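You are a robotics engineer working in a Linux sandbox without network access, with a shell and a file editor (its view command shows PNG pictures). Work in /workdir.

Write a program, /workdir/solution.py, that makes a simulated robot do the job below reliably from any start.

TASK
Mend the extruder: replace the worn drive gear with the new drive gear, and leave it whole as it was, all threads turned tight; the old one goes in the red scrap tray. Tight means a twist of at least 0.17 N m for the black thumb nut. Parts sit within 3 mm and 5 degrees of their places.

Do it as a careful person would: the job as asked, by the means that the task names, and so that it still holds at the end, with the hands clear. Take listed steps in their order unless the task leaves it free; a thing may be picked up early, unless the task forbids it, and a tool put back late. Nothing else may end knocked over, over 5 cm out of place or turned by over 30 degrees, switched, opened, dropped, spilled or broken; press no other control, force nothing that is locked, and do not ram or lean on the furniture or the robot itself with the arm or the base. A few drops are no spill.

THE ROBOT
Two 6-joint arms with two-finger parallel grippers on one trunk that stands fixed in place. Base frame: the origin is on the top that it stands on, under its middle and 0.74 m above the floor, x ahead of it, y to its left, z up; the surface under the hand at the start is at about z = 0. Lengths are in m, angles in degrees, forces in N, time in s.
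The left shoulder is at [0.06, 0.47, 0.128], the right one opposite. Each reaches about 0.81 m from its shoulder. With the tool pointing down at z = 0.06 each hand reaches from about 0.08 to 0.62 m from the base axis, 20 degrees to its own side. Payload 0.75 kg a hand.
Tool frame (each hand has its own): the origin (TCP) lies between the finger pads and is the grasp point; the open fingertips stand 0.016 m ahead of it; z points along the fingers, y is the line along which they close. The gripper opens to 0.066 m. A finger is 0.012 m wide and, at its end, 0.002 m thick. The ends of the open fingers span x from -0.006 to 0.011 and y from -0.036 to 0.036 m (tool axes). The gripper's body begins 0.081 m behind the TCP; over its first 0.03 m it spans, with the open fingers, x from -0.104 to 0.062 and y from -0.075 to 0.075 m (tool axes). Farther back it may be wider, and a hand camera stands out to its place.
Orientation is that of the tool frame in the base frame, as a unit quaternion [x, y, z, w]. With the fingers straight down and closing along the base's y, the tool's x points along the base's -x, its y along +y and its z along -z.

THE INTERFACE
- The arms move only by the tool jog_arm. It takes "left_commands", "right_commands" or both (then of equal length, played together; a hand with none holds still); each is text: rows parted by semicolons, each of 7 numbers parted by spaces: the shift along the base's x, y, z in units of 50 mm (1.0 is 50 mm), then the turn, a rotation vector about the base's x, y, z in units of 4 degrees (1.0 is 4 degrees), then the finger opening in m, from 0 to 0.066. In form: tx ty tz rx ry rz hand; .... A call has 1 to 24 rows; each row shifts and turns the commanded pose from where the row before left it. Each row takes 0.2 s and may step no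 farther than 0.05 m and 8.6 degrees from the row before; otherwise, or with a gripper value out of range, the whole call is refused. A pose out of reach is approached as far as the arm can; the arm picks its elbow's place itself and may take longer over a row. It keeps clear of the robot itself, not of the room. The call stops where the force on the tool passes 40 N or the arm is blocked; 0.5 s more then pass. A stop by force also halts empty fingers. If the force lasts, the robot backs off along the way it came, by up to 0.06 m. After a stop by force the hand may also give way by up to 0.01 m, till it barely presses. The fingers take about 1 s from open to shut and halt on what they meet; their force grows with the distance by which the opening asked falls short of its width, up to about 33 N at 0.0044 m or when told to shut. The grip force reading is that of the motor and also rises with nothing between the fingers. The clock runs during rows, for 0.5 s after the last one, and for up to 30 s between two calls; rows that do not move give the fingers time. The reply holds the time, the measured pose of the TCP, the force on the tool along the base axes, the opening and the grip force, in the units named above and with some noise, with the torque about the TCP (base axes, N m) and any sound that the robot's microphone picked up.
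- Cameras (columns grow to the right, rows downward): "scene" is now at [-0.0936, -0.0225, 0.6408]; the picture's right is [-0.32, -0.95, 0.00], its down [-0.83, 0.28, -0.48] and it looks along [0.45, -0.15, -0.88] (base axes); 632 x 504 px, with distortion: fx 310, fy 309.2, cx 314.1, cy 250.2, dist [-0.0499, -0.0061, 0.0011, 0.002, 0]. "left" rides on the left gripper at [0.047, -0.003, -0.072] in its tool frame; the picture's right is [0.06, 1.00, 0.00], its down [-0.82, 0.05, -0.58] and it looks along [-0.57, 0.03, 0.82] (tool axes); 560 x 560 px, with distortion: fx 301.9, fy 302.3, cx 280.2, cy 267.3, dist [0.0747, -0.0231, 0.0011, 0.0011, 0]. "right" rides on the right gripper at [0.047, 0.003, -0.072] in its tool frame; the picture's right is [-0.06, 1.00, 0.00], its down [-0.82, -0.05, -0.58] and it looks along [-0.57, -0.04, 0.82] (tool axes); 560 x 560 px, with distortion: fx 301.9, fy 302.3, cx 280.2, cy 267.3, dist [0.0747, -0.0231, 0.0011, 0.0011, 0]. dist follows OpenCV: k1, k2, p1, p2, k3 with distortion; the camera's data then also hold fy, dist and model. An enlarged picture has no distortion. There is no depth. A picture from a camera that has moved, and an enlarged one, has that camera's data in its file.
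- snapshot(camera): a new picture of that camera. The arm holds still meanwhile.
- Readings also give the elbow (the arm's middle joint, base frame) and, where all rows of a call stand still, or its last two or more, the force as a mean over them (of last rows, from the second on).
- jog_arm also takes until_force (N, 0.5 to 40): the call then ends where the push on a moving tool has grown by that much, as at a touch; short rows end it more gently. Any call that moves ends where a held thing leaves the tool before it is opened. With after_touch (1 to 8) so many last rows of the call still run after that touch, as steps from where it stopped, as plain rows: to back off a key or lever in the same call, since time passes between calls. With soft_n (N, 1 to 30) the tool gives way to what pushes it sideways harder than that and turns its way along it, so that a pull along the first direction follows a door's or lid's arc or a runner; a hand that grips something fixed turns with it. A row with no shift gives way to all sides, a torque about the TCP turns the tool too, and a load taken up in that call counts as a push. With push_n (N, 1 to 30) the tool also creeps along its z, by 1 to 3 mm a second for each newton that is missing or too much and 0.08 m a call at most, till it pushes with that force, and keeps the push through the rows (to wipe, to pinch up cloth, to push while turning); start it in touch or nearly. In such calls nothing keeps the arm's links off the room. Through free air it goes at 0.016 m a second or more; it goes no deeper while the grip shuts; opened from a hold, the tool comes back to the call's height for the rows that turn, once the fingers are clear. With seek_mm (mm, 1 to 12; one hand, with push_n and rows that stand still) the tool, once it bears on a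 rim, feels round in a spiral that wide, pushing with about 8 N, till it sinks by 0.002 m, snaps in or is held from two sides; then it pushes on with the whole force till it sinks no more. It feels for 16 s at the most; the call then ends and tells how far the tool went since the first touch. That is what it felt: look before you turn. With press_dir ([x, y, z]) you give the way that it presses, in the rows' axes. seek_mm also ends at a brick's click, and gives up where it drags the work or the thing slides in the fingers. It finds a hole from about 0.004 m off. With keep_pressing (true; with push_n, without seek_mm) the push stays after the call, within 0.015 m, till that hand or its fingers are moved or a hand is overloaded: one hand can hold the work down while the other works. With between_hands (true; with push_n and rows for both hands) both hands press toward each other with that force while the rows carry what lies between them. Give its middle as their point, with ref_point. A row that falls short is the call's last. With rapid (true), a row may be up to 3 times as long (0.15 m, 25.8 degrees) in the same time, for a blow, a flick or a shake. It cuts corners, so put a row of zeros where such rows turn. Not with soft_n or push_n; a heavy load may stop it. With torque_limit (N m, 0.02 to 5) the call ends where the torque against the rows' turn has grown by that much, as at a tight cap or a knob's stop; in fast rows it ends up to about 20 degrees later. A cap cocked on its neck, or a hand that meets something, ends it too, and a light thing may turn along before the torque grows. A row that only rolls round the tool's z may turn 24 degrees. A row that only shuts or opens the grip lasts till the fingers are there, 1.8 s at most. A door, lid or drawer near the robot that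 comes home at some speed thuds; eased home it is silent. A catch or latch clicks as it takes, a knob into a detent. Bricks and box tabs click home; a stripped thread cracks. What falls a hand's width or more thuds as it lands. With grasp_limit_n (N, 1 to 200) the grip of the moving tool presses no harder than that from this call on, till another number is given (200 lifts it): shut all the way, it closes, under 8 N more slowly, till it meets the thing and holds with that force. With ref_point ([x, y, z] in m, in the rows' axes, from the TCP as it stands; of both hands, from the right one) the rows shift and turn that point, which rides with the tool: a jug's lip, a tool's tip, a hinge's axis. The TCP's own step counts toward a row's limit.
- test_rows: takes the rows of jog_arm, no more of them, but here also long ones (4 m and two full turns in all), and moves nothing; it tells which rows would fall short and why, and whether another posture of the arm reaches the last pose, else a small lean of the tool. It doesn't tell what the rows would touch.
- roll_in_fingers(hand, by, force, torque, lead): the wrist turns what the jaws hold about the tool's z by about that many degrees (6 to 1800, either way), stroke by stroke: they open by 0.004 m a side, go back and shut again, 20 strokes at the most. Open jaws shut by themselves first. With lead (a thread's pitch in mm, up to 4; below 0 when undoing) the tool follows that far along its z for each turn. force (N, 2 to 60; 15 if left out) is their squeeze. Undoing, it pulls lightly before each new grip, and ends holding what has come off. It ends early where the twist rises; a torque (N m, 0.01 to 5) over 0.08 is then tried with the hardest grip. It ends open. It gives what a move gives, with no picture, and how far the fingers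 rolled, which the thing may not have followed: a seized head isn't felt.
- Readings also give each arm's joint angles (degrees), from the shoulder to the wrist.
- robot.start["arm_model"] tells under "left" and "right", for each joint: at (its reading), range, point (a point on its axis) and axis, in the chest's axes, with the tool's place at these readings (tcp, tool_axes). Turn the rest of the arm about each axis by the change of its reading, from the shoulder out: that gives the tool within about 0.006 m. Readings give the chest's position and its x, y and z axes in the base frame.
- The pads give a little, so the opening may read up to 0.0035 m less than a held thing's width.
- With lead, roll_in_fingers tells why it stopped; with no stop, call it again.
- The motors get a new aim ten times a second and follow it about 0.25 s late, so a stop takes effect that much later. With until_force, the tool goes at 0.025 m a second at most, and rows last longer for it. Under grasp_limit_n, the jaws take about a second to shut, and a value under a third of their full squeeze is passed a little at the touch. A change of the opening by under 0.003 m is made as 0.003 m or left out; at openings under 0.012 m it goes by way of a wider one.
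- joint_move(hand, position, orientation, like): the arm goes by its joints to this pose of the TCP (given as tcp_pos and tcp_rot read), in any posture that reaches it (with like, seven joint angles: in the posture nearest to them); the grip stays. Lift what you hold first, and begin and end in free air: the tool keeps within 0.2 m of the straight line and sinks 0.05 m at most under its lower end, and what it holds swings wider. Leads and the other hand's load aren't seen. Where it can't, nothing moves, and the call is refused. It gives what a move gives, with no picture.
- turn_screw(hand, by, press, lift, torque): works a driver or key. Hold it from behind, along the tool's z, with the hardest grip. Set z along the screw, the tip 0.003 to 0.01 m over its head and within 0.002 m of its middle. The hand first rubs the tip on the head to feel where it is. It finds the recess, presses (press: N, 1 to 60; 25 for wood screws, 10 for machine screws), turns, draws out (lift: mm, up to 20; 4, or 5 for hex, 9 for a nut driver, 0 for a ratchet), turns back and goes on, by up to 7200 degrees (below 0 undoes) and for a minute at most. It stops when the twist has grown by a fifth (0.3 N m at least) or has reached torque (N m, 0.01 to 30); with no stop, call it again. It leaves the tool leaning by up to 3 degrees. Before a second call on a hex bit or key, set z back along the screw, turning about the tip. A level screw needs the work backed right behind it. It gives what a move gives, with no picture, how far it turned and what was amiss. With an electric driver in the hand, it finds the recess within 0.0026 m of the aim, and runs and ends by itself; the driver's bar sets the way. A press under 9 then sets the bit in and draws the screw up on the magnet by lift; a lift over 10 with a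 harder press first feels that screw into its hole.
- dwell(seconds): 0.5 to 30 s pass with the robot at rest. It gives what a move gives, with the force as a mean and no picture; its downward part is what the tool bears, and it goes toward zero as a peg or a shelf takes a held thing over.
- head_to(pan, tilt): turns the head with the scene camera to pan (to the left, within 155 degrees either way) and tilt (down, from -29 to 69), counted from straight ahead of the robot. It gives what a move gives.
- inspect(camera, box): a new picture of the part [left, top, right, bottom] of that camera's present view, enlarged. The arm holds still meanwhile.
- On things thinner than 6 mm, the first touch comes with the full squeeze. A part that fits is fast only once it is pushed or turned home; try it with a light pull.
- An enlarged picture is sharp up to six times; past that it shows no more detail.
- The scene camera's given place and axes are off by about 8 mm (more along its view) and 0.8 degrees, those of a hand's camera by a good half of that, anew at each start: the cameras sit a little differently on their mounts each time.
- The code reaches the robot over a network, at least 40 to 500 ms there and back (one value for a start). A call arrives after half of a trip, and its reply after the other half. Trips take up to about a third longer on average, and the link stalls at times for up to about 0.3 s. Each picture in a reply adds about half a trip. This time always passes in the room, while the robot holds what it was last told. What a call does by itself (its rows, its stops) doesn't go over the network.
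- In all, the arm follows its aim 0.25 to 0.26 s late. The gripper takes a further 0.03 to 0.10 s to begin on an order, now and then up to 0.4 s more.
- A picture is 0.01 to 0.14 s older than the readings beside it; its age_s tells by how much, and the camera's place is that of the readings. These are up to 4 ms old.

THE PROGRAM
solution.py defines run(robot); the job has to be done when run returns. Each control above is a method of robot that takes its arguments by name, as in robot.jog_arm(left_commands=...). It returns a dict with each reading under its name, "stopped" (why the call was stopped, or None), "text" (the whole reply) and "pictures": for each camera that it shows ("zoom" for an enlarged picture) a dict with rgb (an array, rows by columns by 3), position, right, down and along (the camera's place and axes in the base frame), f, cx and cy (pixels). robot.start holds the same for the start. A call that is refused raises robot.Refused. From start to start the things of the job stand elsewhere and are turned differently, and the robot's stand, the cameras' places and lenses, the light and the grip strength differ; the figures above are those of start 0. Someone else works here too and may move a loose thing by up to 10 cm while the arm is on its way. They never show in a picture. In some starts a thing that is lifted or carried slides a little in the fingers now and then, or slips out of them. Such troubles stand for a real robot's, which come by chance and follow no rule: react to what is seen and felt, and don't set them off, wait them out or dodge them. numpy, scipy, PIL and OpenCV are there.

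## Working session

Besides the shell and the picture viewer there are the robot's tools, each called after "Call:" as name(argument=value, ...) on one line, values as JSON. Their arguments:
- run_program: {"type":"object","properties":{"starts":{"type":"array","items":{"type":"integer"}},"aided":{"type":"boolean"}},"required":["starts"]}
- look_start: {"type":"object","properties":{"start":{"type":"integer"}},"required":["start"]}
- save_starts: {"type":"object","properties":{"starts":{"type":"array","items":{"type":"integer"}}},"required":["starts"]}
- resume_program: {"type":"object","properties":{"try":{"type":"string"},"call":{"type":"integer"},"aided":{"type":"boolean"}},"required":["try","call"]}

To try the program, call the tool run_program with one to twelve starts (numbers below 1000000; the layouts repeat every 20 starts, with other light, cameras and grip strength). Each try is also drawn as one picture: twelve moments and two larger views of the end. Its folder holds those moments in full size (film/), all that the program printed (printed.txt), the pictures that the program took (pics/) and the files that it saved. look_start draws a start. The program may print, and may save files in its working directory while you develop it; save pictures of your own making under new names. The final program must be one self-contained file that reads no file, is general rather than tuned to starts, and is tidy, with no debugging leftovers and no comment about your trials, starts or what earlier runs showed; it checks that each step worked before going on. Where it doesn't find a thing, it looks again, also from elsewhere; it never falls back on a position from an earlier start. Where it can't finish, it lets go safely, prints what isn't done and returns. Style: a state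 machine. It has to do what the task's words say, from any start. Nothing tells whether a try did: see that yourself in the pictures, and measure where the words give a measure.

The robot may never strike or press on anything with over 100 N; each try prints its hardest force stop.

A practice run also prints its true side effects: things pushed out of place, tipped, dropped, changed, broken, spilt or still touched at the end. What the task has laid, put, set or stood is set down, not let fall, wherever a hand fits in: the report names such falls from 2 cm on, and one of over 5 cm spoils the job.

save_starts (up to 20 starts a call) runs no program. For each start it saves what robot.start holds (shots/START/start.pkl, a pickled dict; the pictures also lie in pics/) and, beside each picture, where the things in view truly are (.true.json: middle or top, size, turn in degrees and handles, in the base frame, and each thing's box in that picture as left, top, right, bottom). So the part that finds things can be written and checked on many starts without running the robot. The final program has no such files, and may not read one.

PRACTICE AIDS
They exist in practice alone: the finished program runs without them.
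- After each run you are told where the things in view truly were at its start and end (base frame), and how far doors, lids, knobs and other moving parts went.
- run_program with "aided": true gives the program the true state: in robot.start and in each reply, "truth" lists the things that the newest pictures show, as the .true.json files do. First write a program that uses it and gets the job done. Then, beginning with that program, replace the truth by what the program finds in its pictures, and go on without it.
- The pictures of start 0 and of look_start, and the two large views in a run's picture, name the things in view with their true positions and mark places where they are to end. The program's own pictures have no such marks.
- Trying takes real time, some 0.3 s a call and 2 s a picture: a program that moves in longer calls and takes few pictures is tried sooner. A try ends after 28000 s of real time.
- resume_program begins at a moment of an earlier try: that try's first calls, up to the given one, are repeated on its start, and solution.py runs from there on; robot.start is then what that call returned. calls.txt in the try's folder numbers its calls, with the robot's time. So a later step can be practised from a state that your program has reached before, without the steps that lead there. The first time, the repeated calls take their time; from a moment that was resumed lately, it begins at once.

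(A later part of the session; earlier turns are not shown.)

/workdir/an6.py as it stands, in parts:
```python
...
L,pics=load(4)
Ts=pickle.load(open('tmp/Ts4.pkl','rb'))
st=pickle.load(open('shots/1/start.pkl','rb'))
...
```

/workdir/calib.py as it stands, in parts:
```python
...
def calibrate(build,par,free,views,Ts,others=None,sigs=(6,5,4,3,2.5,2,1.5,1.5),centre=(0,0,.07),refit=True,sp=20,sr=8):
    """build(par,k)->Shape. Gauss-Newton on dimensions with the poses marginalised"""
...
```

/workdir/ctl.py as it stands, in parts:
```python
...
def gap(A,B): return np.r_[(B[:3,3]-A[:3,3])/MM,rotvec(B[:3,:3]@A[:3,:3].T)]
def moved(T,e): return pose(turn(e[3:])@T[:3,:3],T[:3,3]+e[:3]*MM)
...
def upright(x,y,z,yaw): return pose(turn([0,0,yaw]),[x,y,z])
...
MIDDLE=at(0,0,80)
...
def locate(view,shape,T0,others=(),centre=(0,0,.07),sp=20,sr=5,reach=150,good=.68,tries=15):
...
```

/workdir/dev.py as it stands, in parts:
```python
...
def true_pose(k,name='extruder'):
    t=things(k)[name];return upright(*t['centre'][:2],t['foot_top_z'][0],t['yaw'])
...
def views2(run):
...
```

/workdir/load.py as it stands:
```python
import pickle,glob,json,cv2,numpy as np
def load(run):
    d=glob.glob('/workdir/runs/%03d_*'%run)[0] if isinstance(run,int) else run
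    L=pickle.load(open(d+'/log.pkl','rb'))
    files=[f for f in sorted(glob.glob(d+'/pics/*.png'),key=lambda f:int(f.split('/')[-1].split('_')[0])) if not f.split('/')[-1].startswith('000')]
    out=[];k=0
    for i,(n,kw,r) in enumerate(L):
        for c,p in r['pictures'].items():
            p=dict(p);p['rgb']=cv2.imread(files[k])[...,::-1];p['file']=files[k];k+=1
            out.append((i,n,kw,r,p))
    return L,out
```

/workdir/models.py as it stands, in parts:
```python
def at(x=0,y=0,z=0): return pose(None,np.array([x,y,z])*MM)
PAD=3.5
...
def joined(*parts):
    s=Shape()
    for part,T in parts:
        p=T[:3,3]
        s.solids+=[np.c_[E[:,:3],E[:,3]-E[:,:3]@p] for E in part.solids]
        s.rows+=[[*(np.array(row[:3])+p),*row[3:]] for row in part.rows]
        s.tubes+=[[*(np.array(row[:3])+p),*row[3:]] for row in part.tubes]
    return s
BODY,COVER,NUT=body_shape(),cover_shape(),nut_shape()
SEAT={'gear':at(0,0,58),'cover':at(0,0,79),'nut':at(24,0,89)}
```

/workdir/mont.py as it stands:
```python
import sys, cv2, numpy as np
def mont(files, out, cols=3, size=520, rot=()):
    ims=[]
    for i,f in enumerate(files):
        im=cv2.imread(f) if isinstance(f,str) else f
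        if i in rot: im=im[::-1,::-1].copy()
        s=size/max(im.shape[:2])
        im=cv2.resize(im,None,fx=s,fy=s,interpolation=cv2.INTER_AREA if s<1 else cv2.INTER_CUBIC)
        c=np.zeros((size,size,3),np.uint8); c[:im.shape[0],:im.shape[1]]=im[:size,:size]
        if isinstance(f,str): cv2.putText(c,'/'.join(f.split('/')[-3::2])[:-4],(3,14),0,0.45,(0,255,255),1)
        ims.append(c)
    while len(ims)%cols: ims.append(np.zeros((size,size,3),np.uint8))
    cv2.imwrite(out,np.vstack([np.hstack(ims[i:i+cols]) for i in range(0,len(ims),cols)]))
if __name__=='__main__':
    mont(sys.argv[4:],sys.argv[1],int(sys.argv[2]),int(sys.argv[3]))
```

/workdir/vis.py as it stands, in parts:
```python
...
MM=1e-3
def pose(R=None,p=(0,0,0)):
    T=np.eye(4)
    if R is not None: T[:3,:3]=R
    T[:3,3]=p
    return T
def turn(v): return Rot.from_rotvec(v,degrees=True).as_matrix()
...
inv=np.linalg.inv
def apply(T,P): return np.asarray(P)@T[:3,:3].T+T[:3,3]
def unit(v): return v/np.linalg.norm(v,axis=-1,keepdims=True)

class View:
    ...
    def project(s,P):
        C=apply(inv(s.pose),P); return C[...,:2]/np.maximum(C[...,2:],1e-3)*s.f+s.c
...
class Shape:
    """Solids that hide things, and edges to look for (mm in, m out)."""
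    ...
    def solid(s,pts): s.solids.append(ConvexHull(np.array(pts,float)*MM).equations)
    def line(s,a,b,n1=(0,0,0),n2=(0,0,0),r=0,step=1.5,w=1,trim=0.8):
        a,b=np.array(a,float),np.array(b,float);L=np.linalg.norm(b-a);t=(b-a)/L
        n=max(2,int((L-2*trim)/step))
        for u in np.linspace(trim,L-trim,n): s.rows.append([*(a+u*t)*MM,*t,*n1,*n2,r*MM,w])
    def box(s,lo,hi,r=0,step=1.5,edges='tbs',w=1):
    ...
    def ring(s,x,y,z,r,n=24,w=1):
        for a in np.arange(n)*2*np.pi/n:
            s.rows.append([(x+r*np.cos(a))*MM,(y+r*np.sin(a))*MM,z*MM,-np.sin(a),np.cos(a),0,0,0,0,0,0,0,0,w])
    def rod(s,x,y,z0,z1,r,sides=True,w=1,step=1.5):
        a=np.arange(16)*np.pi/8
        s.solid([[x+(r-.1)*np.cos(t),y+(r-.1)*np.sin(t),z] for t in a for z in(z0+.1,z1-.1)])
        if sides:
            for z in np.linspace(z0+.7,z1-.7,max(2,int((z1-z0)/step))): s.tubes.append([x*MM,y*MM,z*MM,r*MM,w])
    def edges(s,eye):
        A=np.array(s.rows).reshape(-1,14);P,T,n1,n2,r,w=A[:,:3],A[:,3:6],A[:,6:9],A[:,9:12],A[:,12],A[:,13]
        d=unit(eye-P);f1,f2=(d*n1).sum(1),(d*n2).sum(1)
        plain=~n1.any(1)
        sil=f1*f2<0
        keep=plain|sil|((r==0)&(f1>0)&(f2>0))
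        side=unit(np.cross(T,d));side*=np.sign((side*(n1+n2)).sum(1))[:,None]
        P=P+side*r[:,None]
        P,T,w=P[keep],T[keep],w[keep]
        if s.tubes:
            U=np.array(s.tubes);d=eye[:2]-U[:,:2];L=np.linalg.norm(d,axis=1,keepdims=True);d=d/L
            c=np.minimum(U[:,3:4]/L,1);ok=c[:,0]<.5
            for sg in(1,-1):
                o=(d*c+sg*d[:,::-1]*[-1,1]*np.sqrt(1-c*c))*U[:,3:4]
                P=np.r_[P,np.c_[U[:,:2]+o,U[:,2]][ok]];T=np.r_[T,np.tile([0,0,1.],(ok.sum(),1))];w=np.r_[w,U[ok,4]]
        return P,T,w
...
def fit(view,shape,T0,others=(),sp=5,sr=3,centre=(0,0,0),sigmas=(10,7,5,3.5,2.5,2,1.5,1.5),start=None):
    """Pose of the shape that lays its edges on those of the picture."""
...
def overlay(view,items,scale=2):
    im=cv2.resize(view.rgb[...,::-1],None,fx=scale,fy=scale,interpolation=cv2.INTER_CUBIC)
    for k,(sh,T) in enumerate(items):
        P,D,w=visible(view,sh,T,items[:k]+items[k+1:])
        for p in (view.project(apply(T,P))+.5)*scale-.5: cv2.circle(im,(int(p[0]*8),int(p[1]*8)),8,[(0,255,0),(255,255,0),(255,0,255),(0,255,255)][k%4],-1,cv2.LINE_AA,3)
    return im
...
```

View /workdir/tmp/a.png

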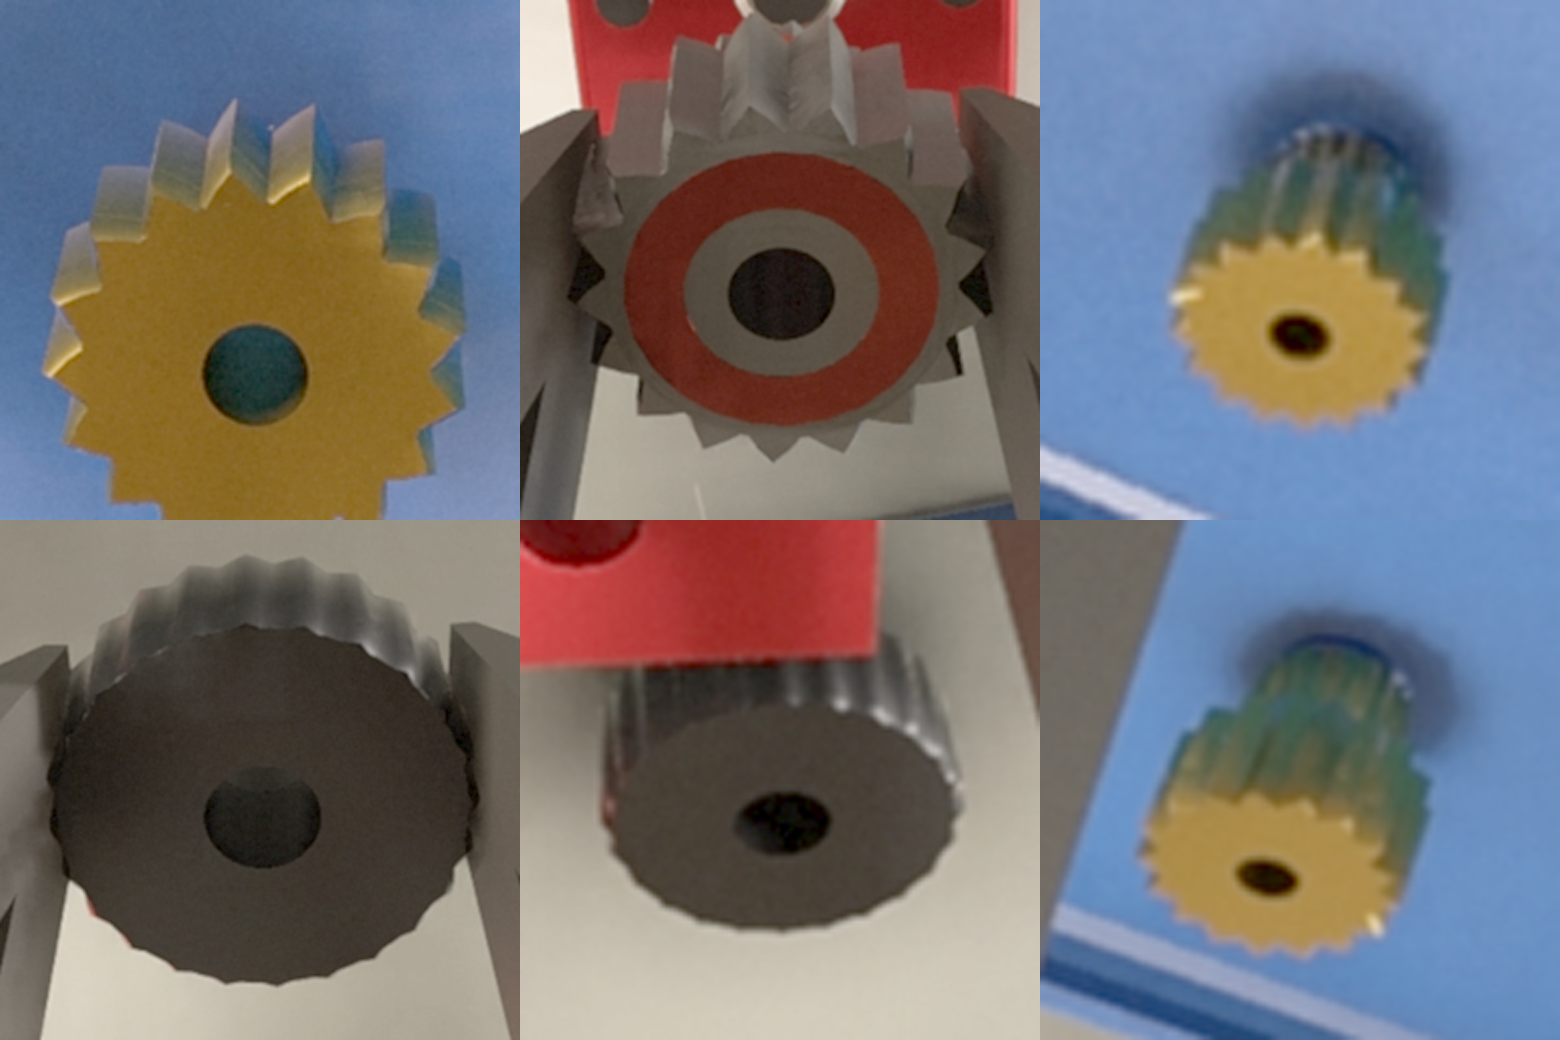

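```bash
cd /workdir; python3 - <<'EOF'
s=open('vis.py').read()
s=s.replace("    def edges(s,eye):","""    def star(s,n,root,tip,z0,z1,step=.7):
        a=np.arange(2*n)*np.pi/n;P=np.c_[np.cos(a),np.sin(a),0*a]*np.tile([tip,root],n)[:,None]
        N=unit(np.cross(np.roll(P,-1,0)-P,[0,0,1]));lo,hi=np.array([0,0,z0]),np.array([0,0,z1])
        for k in range(2*n):
            s.line(P[k-1]+hi,P[k]+hi,step=step,trim=.6);s.line(P[k-1]+lo,P[k]+lo,N[k-1],(0,0,-1),step=step,trim=.6)
        s.rod(0,0,z0,z1,root,sides=False)
    def edges(s,eye):""")
open('vis.py','w').write(s)
EOF
cat > an11.py <<'EOF'
exec(open('dev.py').read())
from calib import calibrate,tri
mem,V=views2(18);m17,V17=views2(17)
def gear(p,k=0):
    s=Shape();s.star(18,p['r0'],p['r1'],p['z0'],20);s.ring(0,0,20,p['b'],24,w=2);s.rod(0,0,0,8,7,sides=False);return s
def nut(p,k=0):
    s=Shape();s.star(22,p['r0'],p['r1'],p['z0'],14);s.ring(0,0,14,p['b'],24,w=2);return s
def loc(v,M,T,period,c):
    return max([locate(v,M,T@pose(turn([0,0,a])),v.hand,centre=(0,0,c),sp=8,sr=np.array([1,1,6]),reach=100,tries=1,good=.9) for a in np.arange(4)*period/4],key=lambda f:f[1])
par=dict(r0=9,r1=10.85,z0=8,b=2.75)
EL=mem['EL'];g0=upright(.234+EL[0,3]-.238,.17+EL[1,3],.006,0)
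W=V[-5:-1]+[V[2],V[4]];T0=[g0]*4+[V[2].d['pose']@at(PAD,0,25)@pose(turn([180,0,0])),upright(.252,-.187,.004,0)];Ts=[]
for v,T in zip(W,T0):
    X,sc,_=loc(v,gear(par),T,20,.02);print(sc,gap(T,X));Ts.append(X)
calibrate(gear,par,['r0','z0','b'],W,Ts,[v.hand for v in W],sigs=(4,3,2,1.5,1.5),centre=(0,0,.02),sp=5,sr=1)
for T,X in zip(T0,Ts): print(gap(T,X))
ims=[overlay(v,[(gear(par),T)]+v.hand,3) for v,T in zip(W,Ts)]
def crop(im,v,T,r):
    x,y=(v.project(apply(T,[0,0,.012]))*3).astype(int);return im[max(0,y-r):y+r,max(0,x-r):x+r]
ims=[crop(im,v,T,330) for im,v,T in zip(ims,W,Ts)][1::3]
par=dict(r0=11.6,r1=12.3,z0=5,b=3.3)
W=V17[1:5];T0=[v.d['pose']@at(2.5,0,19.5)@pose(turn([180,0,0])) for v in W[:3]]+[upright(.139,-.203,0,0)];W=V17[0:3]+[V17[4]];Ts=[]
for v,T in zip(W,T0):
    X,sc,_=loc(v,nut(par),T,16.4,.014);print(sc,gap(T,X));Ts.append(X)
calibrate(nut,par,['r0','z0','b'],W,Ts,[v.hand for v in W],sigs=(4,3,2,1.5,1.5),centre=(0,0,.014),sp=5,sr=1)
for T,X in zip(T0,Ts): print(gap(T,X))
ims+=[crop(overlay(v,[(nut(par),T)]+v.hand,3),v,T,400) for v,T in zip(W,Ts)][2:]
mont(ims,'tmp/a.png',4,500)
EOF
python3 an11.py
```

```text
0.5483495884497552 [ 0.13  2.47  4.31 -0.05  0.01  8.29]
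0.5214442697390765 [ 1.06 -0.53 -2.82 -0.09 -0.16 10.25]
0.5231888664292901 [ 0.89  0.69 -2.02 -0.2   0.07 12.97]
0.515580006933504 [-0.34 -0.36 -2.35  0.03 -0.08  0.66]
0.4606061910288491 [ 0.15  0.82  0.36 -0.07  0.11  9.46]
0.5129891213260612 [ 1.15 -2.31 -3.95 -0.24 -0.04 15.17]
r0=9.25(0.07) z0=8.21(0.26) b=2.71(0.02)
scores [0.59 0.55 0.53 0.51 0.46 0.53]
[ 0.15  2.31  3.4  -0.1   0.25  8.53]
[ 0.86 -0.14 -1.35 -0.47 -0.35 10.95]
[ 0.68  0.46 -1.03 -0.35 -0.29 13.22]
[-0.05 -0.01 -0.99  0.27  0.36  1.03]
[-0.07  0.51  1.28  0.53  0.44  9.42]
[ 1.2  -2.57 -3.57 -0.67 -0.24 15.18]
0.45388516555141056 [-0.9  -0.7  -1.38  0.27 -0.39  2.19]
0 [ 8.75 -9.49  3.64  0.    0.    0.  ]
0.5044590186422995 [ 3.17  1.12 20.69 -0.16 -0.    2.81]
0.59776382677579 [ 2.32  1.8  -2.3   0.26 -0.22  6.6 ]Traceback (most recent call last):
  File "/workdir/an11.py", line 25, in <module>
    calibrate(nut,par,['r0','z0','b'],W,Ts,[v.hand for v in W],sigs=(4,3,2,1.5,1.5),centre=(0,0,.014),sp=5,sr=1)
    ~~~~~~~~~^^^^^^^^^^^^^^^^^^^^^^^^^^^^^^^^^^^^^^^^^^^^^^^^^^^^^^^^^^^^^^^^^^^^^^^^^^^^^^^^^^^^^^^^^^^^^^^^^^^
  File "/workdir/calib.py", line 12, in calibrate
    px,t,n=normals(v,T,P,D);d,st=find_edges(v,px,t,n,sg)
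                                 ~~~~~~~~~~^^^^^^^^^^^^^
  File "/workdir/vis.py", line 112, in find_edges
    g=profiles(view,px,t,n,reach);a,b,c=g[:,:-2],g[:,1:-1],g[:,2:]
  File "/workdir/vis.py", line 108, in profiles
    acc=acc+cv2.remap(view.img,G[...,0],G[...,1],cv2.INTER_LINEAR,borderMode=cv2.BORDER_REPLICATE)/3
            ~~~~~~~~~^^^^^^^^^^^^^^^^^^^^^^^^^^^^^^^^^^^^^^^^^^^^^^^^^^^^^^^^^^^^^^^^^^^^^^^^^^^^^
cv2.error: OpenCV(4.12.0) /io/opencv/modules/imgproc/src/imgwarp.cpp:1703: error: (-215:Assertion failed) !_map1.empty() in function 'remap'
```

View /workdir/tmp/a.png

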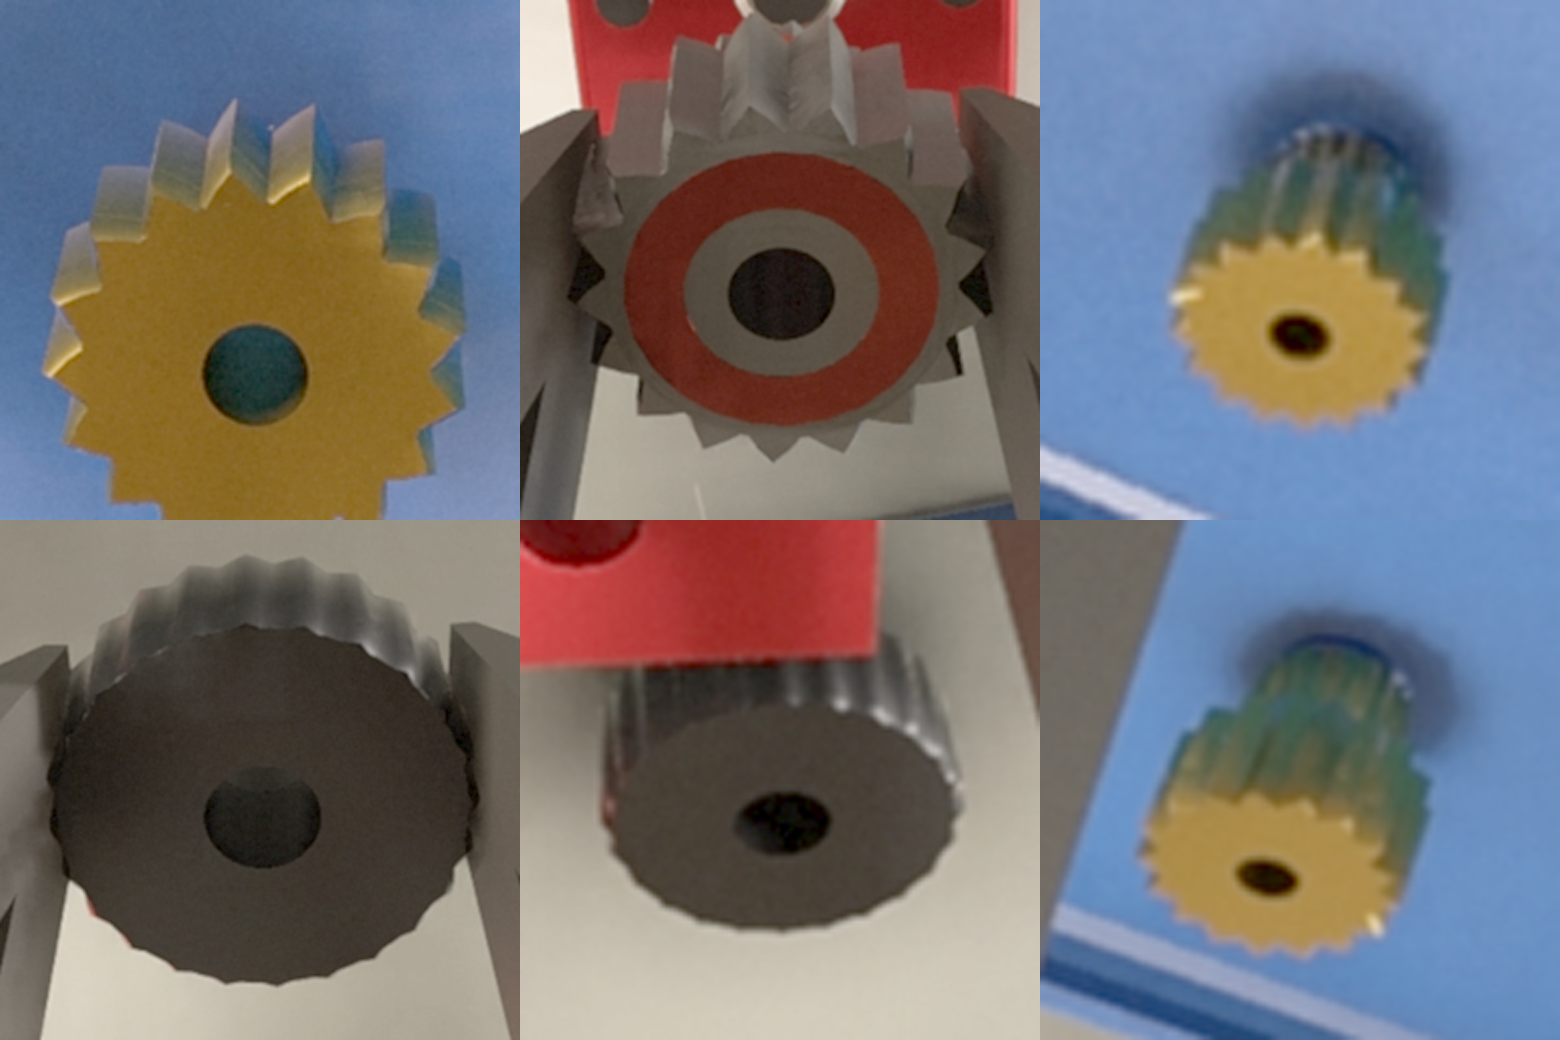

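```bash
cd /workdir; cat > an12.py <<'EOF'
exec(open('dev.py').read())
mem,V=views2(18);m17,V17=views2(17)
def ringfit(v,T,z,b,R):
    s=Shape();s.ring(0,0,z,b,24,w=2);s.ring(0,0,z,R,48)
    return locate(v,s,T,v.hand,centre=(0,0,z*MM),sp=8,sr=.3,reach=100,tries=2,good=.9)
EL=mem['EL'];g0=upright(.234+EL[0,3]-.238,.17+EL[1,3],.006,0);ims=[]
for v,T,z,b,R in((V[-5],g0,20,2.7,10),(V[-4],g0,20,2.7,10),(V[4],upright(.252,-.187,.004,0),20,2.7,10),(V17[4],upright(.139,-.203,0,0),14,3.3,12),(V17[3],upright(.139,-.203,0,0),14,3.3,12)):
    X,sc,_=ringfit(v,T,z,b,R);a=np.radians(np.arange(720)/2);r=np.arange(0,14,.1)[:,None]
    P=np.stack([r*np.cos(a),r*np.sin(a),z+0*r*a],-1)*MM;px=v.project(apply(X,P)).astype(np.float32)
    im=cv2.remap(v.rgb,px[...,0],px[...,1],cv2.INTER_CUBIC);ims.append(im[::-1,:,::-1])
    F=np.abs(np.fft.rfft(im[int(R*10)-4:int(R*10)+4].astype(float).mean(0),axis=0)).sum(1);print(sc,gap(T,X),np.argsort(-F[12:40])[:3]+12)
cv2.imwrite('tmp/a.png',cv2.resize((255*(np.vstack(ims)/255)**.6).astype(np.uint8),None,fx=2,fy=1.5))
EOF
python3 an12.py
```

```text
0.7655951863701086 [ 1.32  0.38 -7.21  0.    0.   -0.  ] [17 16 18]
0.6338943278013055 [ 0.68  0.08 -1.15  0.   -0.    0.  ] [17 16 15]
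0.6398710984121126 [ 0.96 -2.67 -2.65 -0.    0.    0.  ] [16 15 17]
0.6767184768506711 [ 2.23  1.67 -2.26  0.    0.   -0.  ] [24 23 22]
0.668079118255763 [ 2.78  2.01 -1.38 -0.02  0.01  0.  ] [23 24 25]
```

View /workdir/tmp/a.png

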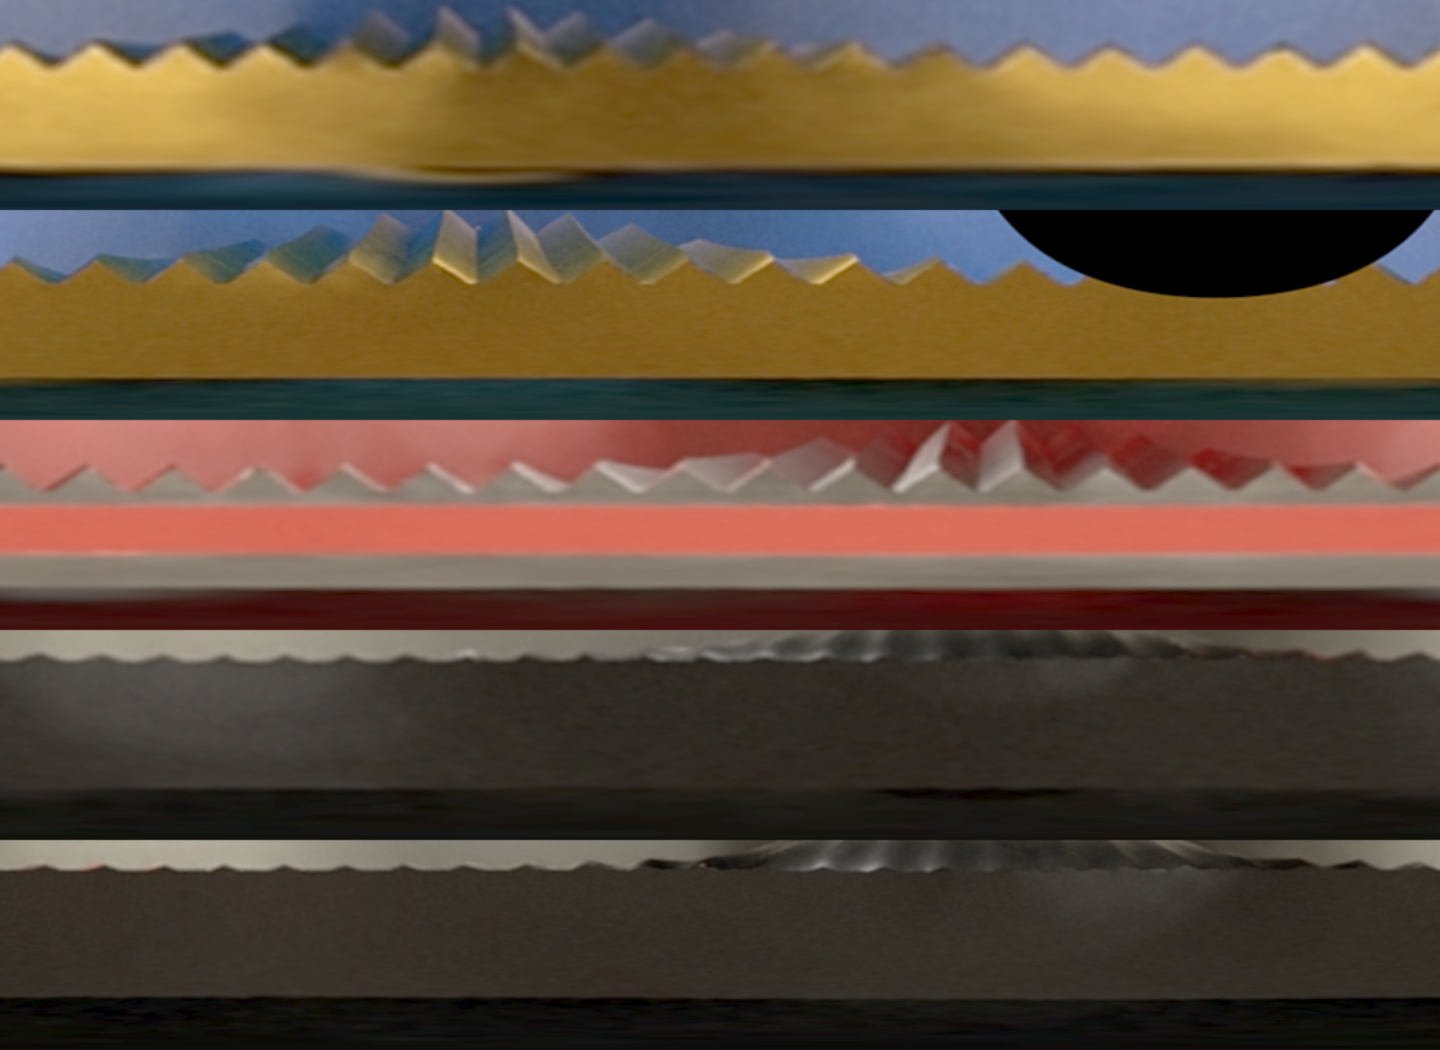

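```bash
cd /workdir; sed -i 's/s.star(18,/s.star(17,/; s/s.star(22,/s.star(23,/; s/T,20,.02)/T,21.2,.02)/; s/T,16.4,/T,15.65,/' an11.py
python3 - <<'EOF'
s=open('an11.py').read()
s=s.replace("W=V17[1:5];T0=[v.d['pose']@at(2.5,0,19.5)@pose(turn([180,0,0])) for v in W[:3]]+[upright(.139,-.203,0,0)];W=V17[0:3]+[V17[4]];Ts=[]",
"W=V17[0:5];T0=[v.d['pose']@at(2.5,0,19.5)@pose(turn([180,0,0])) for v in W[:3]]+[upright(.141,-.201,0,0)]*2;Ts=[]")
open('an11.py','w').write(s)
EOF
python3 an11.py
```

```text
0.7655666037882685 [ 0.62  1.61 -2.09  0.07  0.14  2.12]
0.7818721788478777 [ 0.86 -0.48 -3.    0.31  0.45 23.52]
0.7637367323040443 [ 0.97  0.85 -2.54  0.01  0.33  2.49]
0.7664536968878362 [-0.21 -0.31 -2.26  0.13 -0.36  2.5 ]
0.740399414799665 [ 0.28  1.3  -0.56 -0.17  0.03  5.31]
0.7284441027405438 [ 1.   -2.7  -2.71 -0.1   0.09 22.24]
r0=9.07(0.04) z0=8.56(0.17) b=2.76(0.02)
scores [0.77 0.8  0.77 0.78 0.75 0.73]
[ 0.56  1.61 -2.85  0.58  0.62  2.15]
[ 0.57 -0.26 -3.21  1.34  1.22 23.41]
[ 0.61  0.89 -2.7   0.05  1.54  2.57]
[ 0.1  -0.13 -2.39  0.7  -1.41  2.46]
[ 0.19  0.89 -0.38 -1.04  0.29  5.31]
[ 0.89 -2.84 -2.95 -0.64  0.62 22.36]
0.4447979346806431 [-1.13 -0.91 -1.75  0.1   0.01  6.54]
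0.4656020229927311 [-1.04 -0.85 -1.51 -0.1  -0.06  5.34]
0.5018235312634739 [ 0.49  1.29 -1.49 -0.34  0.16  6.6 ]
0.5313602436595309 [ 0.43 -0.63 -0.26 -0.23  0.25  4.61]
0.5775716632585032 [ 0.39  0.07 -2.92  0.37 -0.3   1.8 ]
r0=12.29(0.06) z0=4.56(0.12) b=3.49(0.02)
scores [0.55 0.62 0.61 0.66 0.63]
[-1.81 -1.28 -3.54  1.03 -1.07  7.11]
[-2.09 -1.44 -3.75  0.73 -0.4   6.17]
[ 1.12  2.45 -4.   -1.16  0.23  6.75]
[ 1.11  0.64 -2.77 -0.85  0.25  5.26]
[ 0.97  1.16 -5.49  1.01 -0.57  2.07]
```

View /workdir/tmp/a.png

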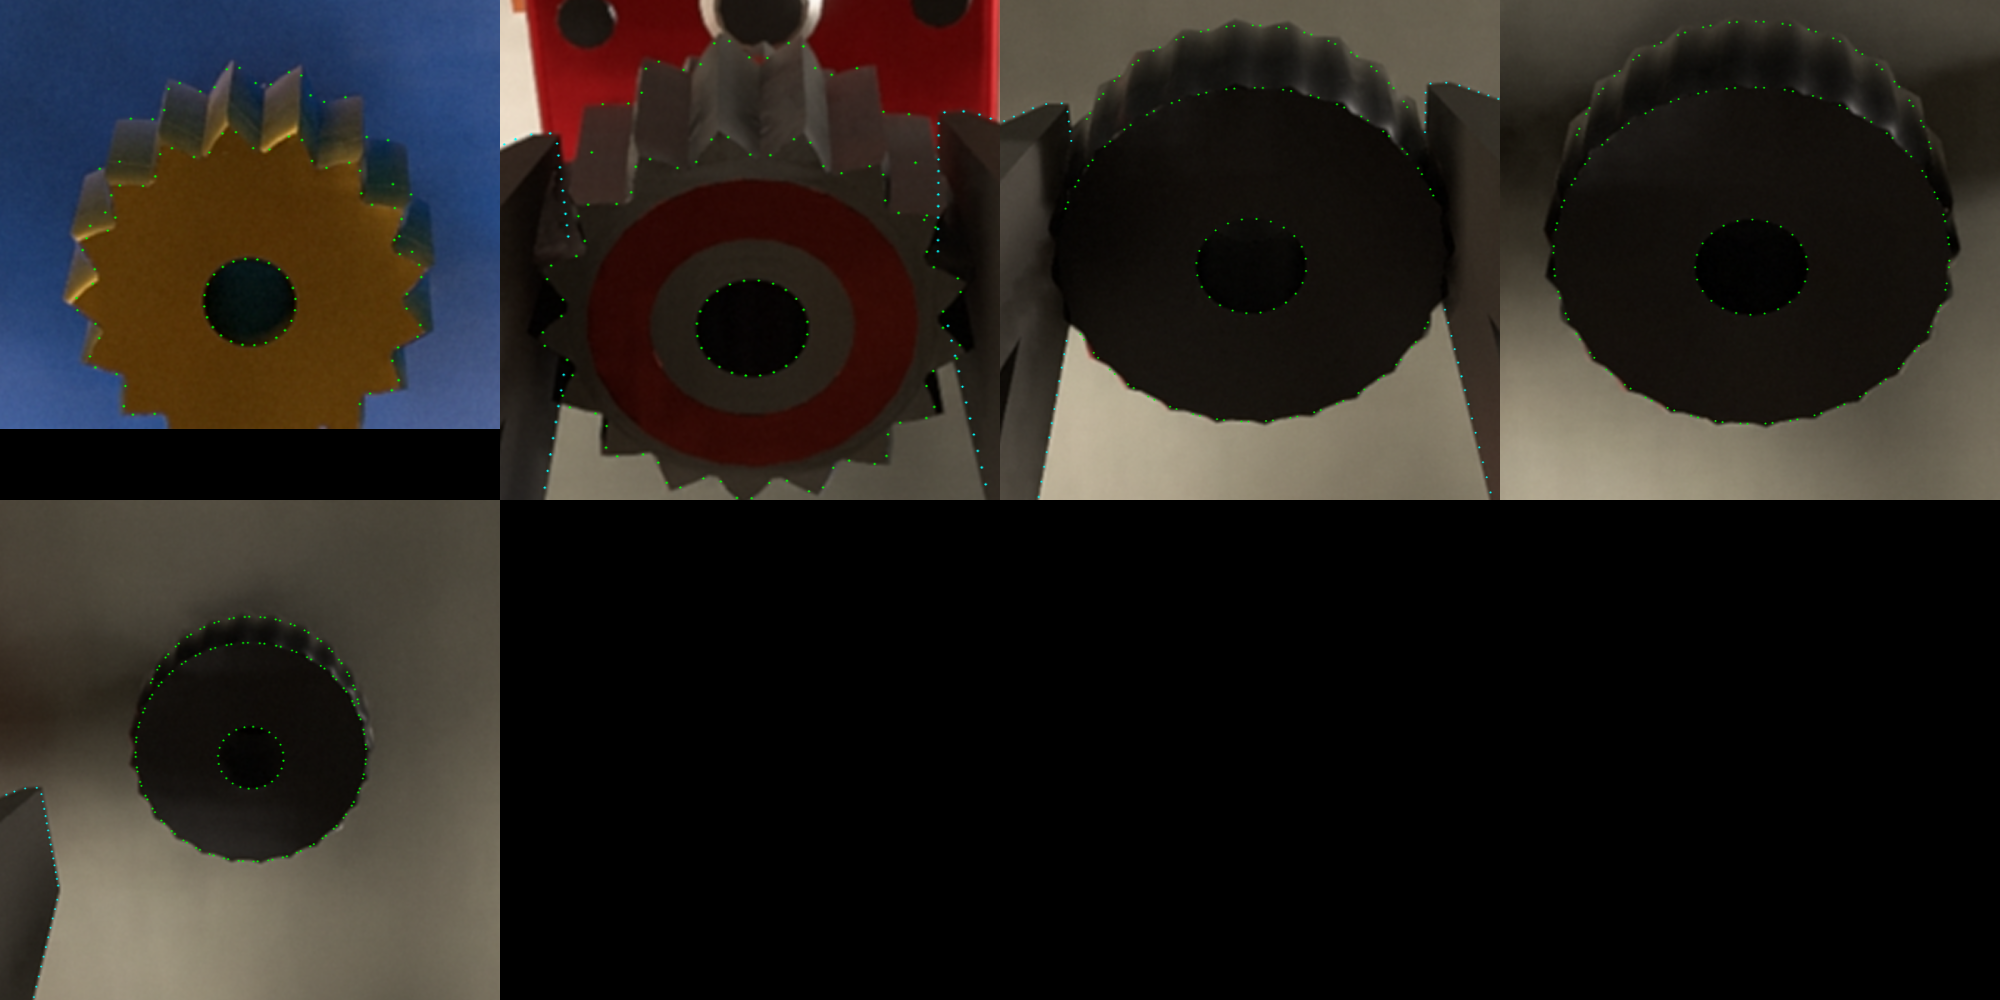

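```bash
cd /workdir; cat > an13.py <<'EOF'
exec(open('dev.py').read())
from calib import calibrate,tri
def rot(s,deg):
    R=turn([0,0,deg]);A=np.array(s.rows)
    for k in(0,3,6,9): A[:,k:k+3]=A[:,k:k+3]@R.T
    s.rows=A.tolist();return s
def model(p,kind):
    s=Shape()
    s.box((-65,-50,p['b0']),(65,50,p['bh']),r=p['br'],step=3)
    s.box((-p['px'],-p['py'],p['pz0']),(p['px'],p['py'],p['pz1']),r=p['pr'])
    s.box((-p['hx'],-p['hx'],p['bh']),(p['hx'],p['hx'],p['hz']))
    s.box((-21,-21,8),(21,21,52),edges='')
    for x in(-1,1):
        for y in(-1,1): s.ring(x*p['sx'],y*p['sx'],p['sz'],p['sr'],12)
    for x,r,z in((-p['X'],p['r1'],p['z1']),(0,p['r2'],p['z2']),(p['X'],p['r1'],p['z3'])):
        s.rod(x,0,79.5 if x else 62,99 if x>0 else 85,r);s.ring(x,0,z,p['t'],16)
        if x: s.rod(x,0,58,78.8,p['spr'],w=.3)
    s.ring(p['ix'],0,p['iz'],p['ir'],24,w=.5)
    parts=[(s,at())]
    if 'g' in kind:
        g=Shape();g.star(17,p['g0'],p['g1'],p['gz'],20);g.ring(0,0,20.02,p['ga'],32);g.ring(0,0,20.02,p['gb'],24);parts.append((rot(g,p['gp']),SEAT['gear']))
    if 'c' in kind:
        c=Shape();c.box((-p['cx'],-p['cy'],p['c0']),(p['cx'],p['cy'],10))
        c.solids=[];c.solid([[x,y,z] for x in(-33.8,33.8) for y in(-14.8,14.8) for z in(.2,8.2)])
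        for x,r in((-p['X'],p['h1']),(0,p['h2']),(p['X'],p['h1'])): c.ring(x,0,10,r)
        parts.append((c,SEAT['cover']))
    if 'n' in kind:
        n=Shape();n.star(23,p['n0'],p['n1'],p['nz'],14);n.ring(0,0,14,p['nb'],24);parts.append((rot(n,p['np']),at(p['X'],0,89)))
    return joined(*parts)
par=dict(b0=0,bh=12,br=1.3,px=31,py=21,pz0=53,pz1=58,pr=1.1,hx=27.3,hz=22.7,sx=15.5,sz=58.7,sr=2.35,X=24,r1=3,r2=2.5,z1=88.5,z2=88.9,z3=103.4,t=1.9,spr=4.4,ix=-13,iz=64.6,ir=4.8,
 g0=9,g1=10.7,gz=8.5,ga=8.3,gb=5.1,gp=0,cx=34,cy=15,c0=0,h1=3.25,h2=3,n0=11.6,n1=12.25,nz=5,nb=3.3,np=0)
D=[]
L,pics=load(4);Ts4=pickle.load(open('tmp/Ts4.pkl','rb'))
for (i,n,kw,r,p),T in zip([x for x in pics if x[1]=='inspect'],Ts4): v=View(p);v.hand=[];D.append((v,T,'cn'))
L,pics=load(12);E=true_pose(2)
for i,n,kw,r,p in [x for x in pics if x[1]=='inspect'][::14]: v=View(p);v.hand=[];D.append((v,moved(E@MIDDLE,np.array([-3.5,-.5,0,1,3.65,0]))@inv(MIDDLE),'cn'))
m,V=views2(17)
D+=[(v,m['E'],'g') for v in V[-8:]]+[(v,m['E'],'c') for v in V[5:8]]
m,V=views2(18)
D+=[(v,m['E'],'g') for v in V[:2]]+[(v,m['EL'],'') for v in V[7:10]]
W=[d[0] for d in D];kinds=[d[2] for d in D];Ts=[]
for v,T,k in D:
    T,sc,_=locate(v,model(par,k.replace('n','').replace('g','')),T,v.hand+[(NUT,T@SEAT['nut'])]*('n' in k),good=.55,tries=3);Ts.append(T)
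for key,kk,per in(('gp','g',21.2),('np','n',15.65)):
    sc=[np.mean([fit(v,model({**par,key:a},k),T,v.hand,sigmas=(2,1.5))[1] for v,T,k in zip(W,Ts,kinds) if kk in k]) for a in np.arange(8)*per/8];print(key,np.round(sc,3));par[key]=np.argmax(sc)*per/8
free=[k for k in par if k not in('b0','cx','cy')]
calibrate(lambda p,k:model(p,kinds[k]),par,free,W,Ts,[v.hand for v in W],sigs=(3,2.5,2,1.5,1.5,1.5))
pickle.dump((par,Ts),open('tmp/par13.pkl','wb'))
for (v,T,k),X in list(zip(D,Ts))[12:]: print(k,gap(T@MIDDLE,X@MIDDLE))
EOF
time python3 an13.py
```

```text
gp [0.58 0.59 0.6  0.6  0.58 0.57 0.56 0.57]
np [0.74 0.74 0.74 0.74 0.74 0.74 0.74 0.74]
bh=11.25(0.11) br=0.21(0.14) px=31.15(0.02) py=21.06(0.02) pz0=51.51(0.09) pz1=57.18(0.06) pr=1.46(0.09) hx=27.41(0.01) hz=22.10(0.06) sx=15.63(0.01) sz=57.64(0.04) sr=2.44(0.01) X=24.13(0.01) r1=3.09(0.01) r2=2.58(0.02) z1=87.45(0.05) z2=87.58(0.04) z3=102.21(0.05) t=1.96(0.01) spr=4.54(0.01) ix=-12.94(0.04) iz=63.57(0.09) ir=4.69(0.03) g0=9.06(0.03) g1=10.82(0.03) gz=8.31(0.08) ga=8.01(0.01) gb=4.98(0.02) gp=5.29(0.08) c0=-0.93(0.07) h1=3.26(0.01) h2=3.24(0.01) n0=11.86(0.03) n1=12.04(0.03) nz=4.42(0.07) nb=3.33(0.01) np=7.15(0.30)
scores [0.81 0.81 0.77 0.8  0.79 0.79 0.84 0.76 0.75 0.77 0.76 0.78 0.7  0.76 0.73 0.74 0.72 0.64 0.66 0.72 0.75 0.49 0.6  0.65 0.57 0.78 0.82 0.74]
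g [ 0.08 -0.36  0.03 -0.11 -0.01  0.1 ]
g [ 0.27 -0.12  0.01 -0.05  0.07  0.12]
g [ 0.09  0.19 -0.21 -0.18  0.06  0.08]
g [ 0.2  -0.08  0.58 -0.07  0.32  0.08]
g [-0.14  0.01  0.53 -0.08  0.5   0.14]
g [-0.45  1.03 -1.29  0.2  -0.13 -0.19]
g [ 0.51 -0.08 -0.46 -0.02 -0.11  0.07]
g [ 0.68 -0.15 -0.09 -0.1  -0.23  0.06]
c [ 0.03  0.04 -0.05 -0.01  0.05  0.  ]
c [ 0.42 -0.38  1.17  0.7  -0.42  0.03]
c [ 0.73  0.26  0.66  0.16  0.02 -0.1 ]
g [ 0.58  0.57  0.65  0.03 -0.03  0.05]
g [ 0.35  0.43  0.82 -0.01  0.16 -0.13]
 [ 5.27 -3.68 -2.61 -0.35 -1.74  0.91]
 [-0.77  0.3   0.72  0.34 -0.25  0.89]
 [ 0.27 -0.59  0.32 -0.26 -0.04  1.09]
real	2m55.197s
user	3m8.125s
sys	0m0.774s
```

```bash
cd /workdir; cat > an14.py <<'EOF'
exec(open('dev.py').read())
par,Ts=pickle.load(open('tmp/par13.pkl','rb'))
L,pics=load(4);W=[View(x[4]) for x in pics if x[1]=='inspect']
L,pics=load(12);W+=[View(x[4]) for x in pics if x[1]=='inspect'][::14]
ims=[]
for i in(0,2,4,8,10):
    v=W[i];X=Ts[i]@at(24.13,0,89);a=np.radians(np.arange(1440)/4);r=np.arange(10,14,.04)[:,None]
    P=np.stack([r*np.cos(a),r*np.sin(a),14+0*r*a],-1)*MM;px=v.project(apply(X,P)).astype(np.float32)
    ims.append(cv2.remap(v.rgb,px[...,0],px[...,1],cv2.INTER_CUBIC)[::-1,:,::-1])
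im=(255*(np.vstack(ims)/255)**.6).astype(np.uint8)
for k in range(24): im[:6,k*60:k*60+2]=(0,255,0)
cv2.imwrite('tmp/a.png',im)
EOF
python3 an14.py
```

```text
(no output)
```

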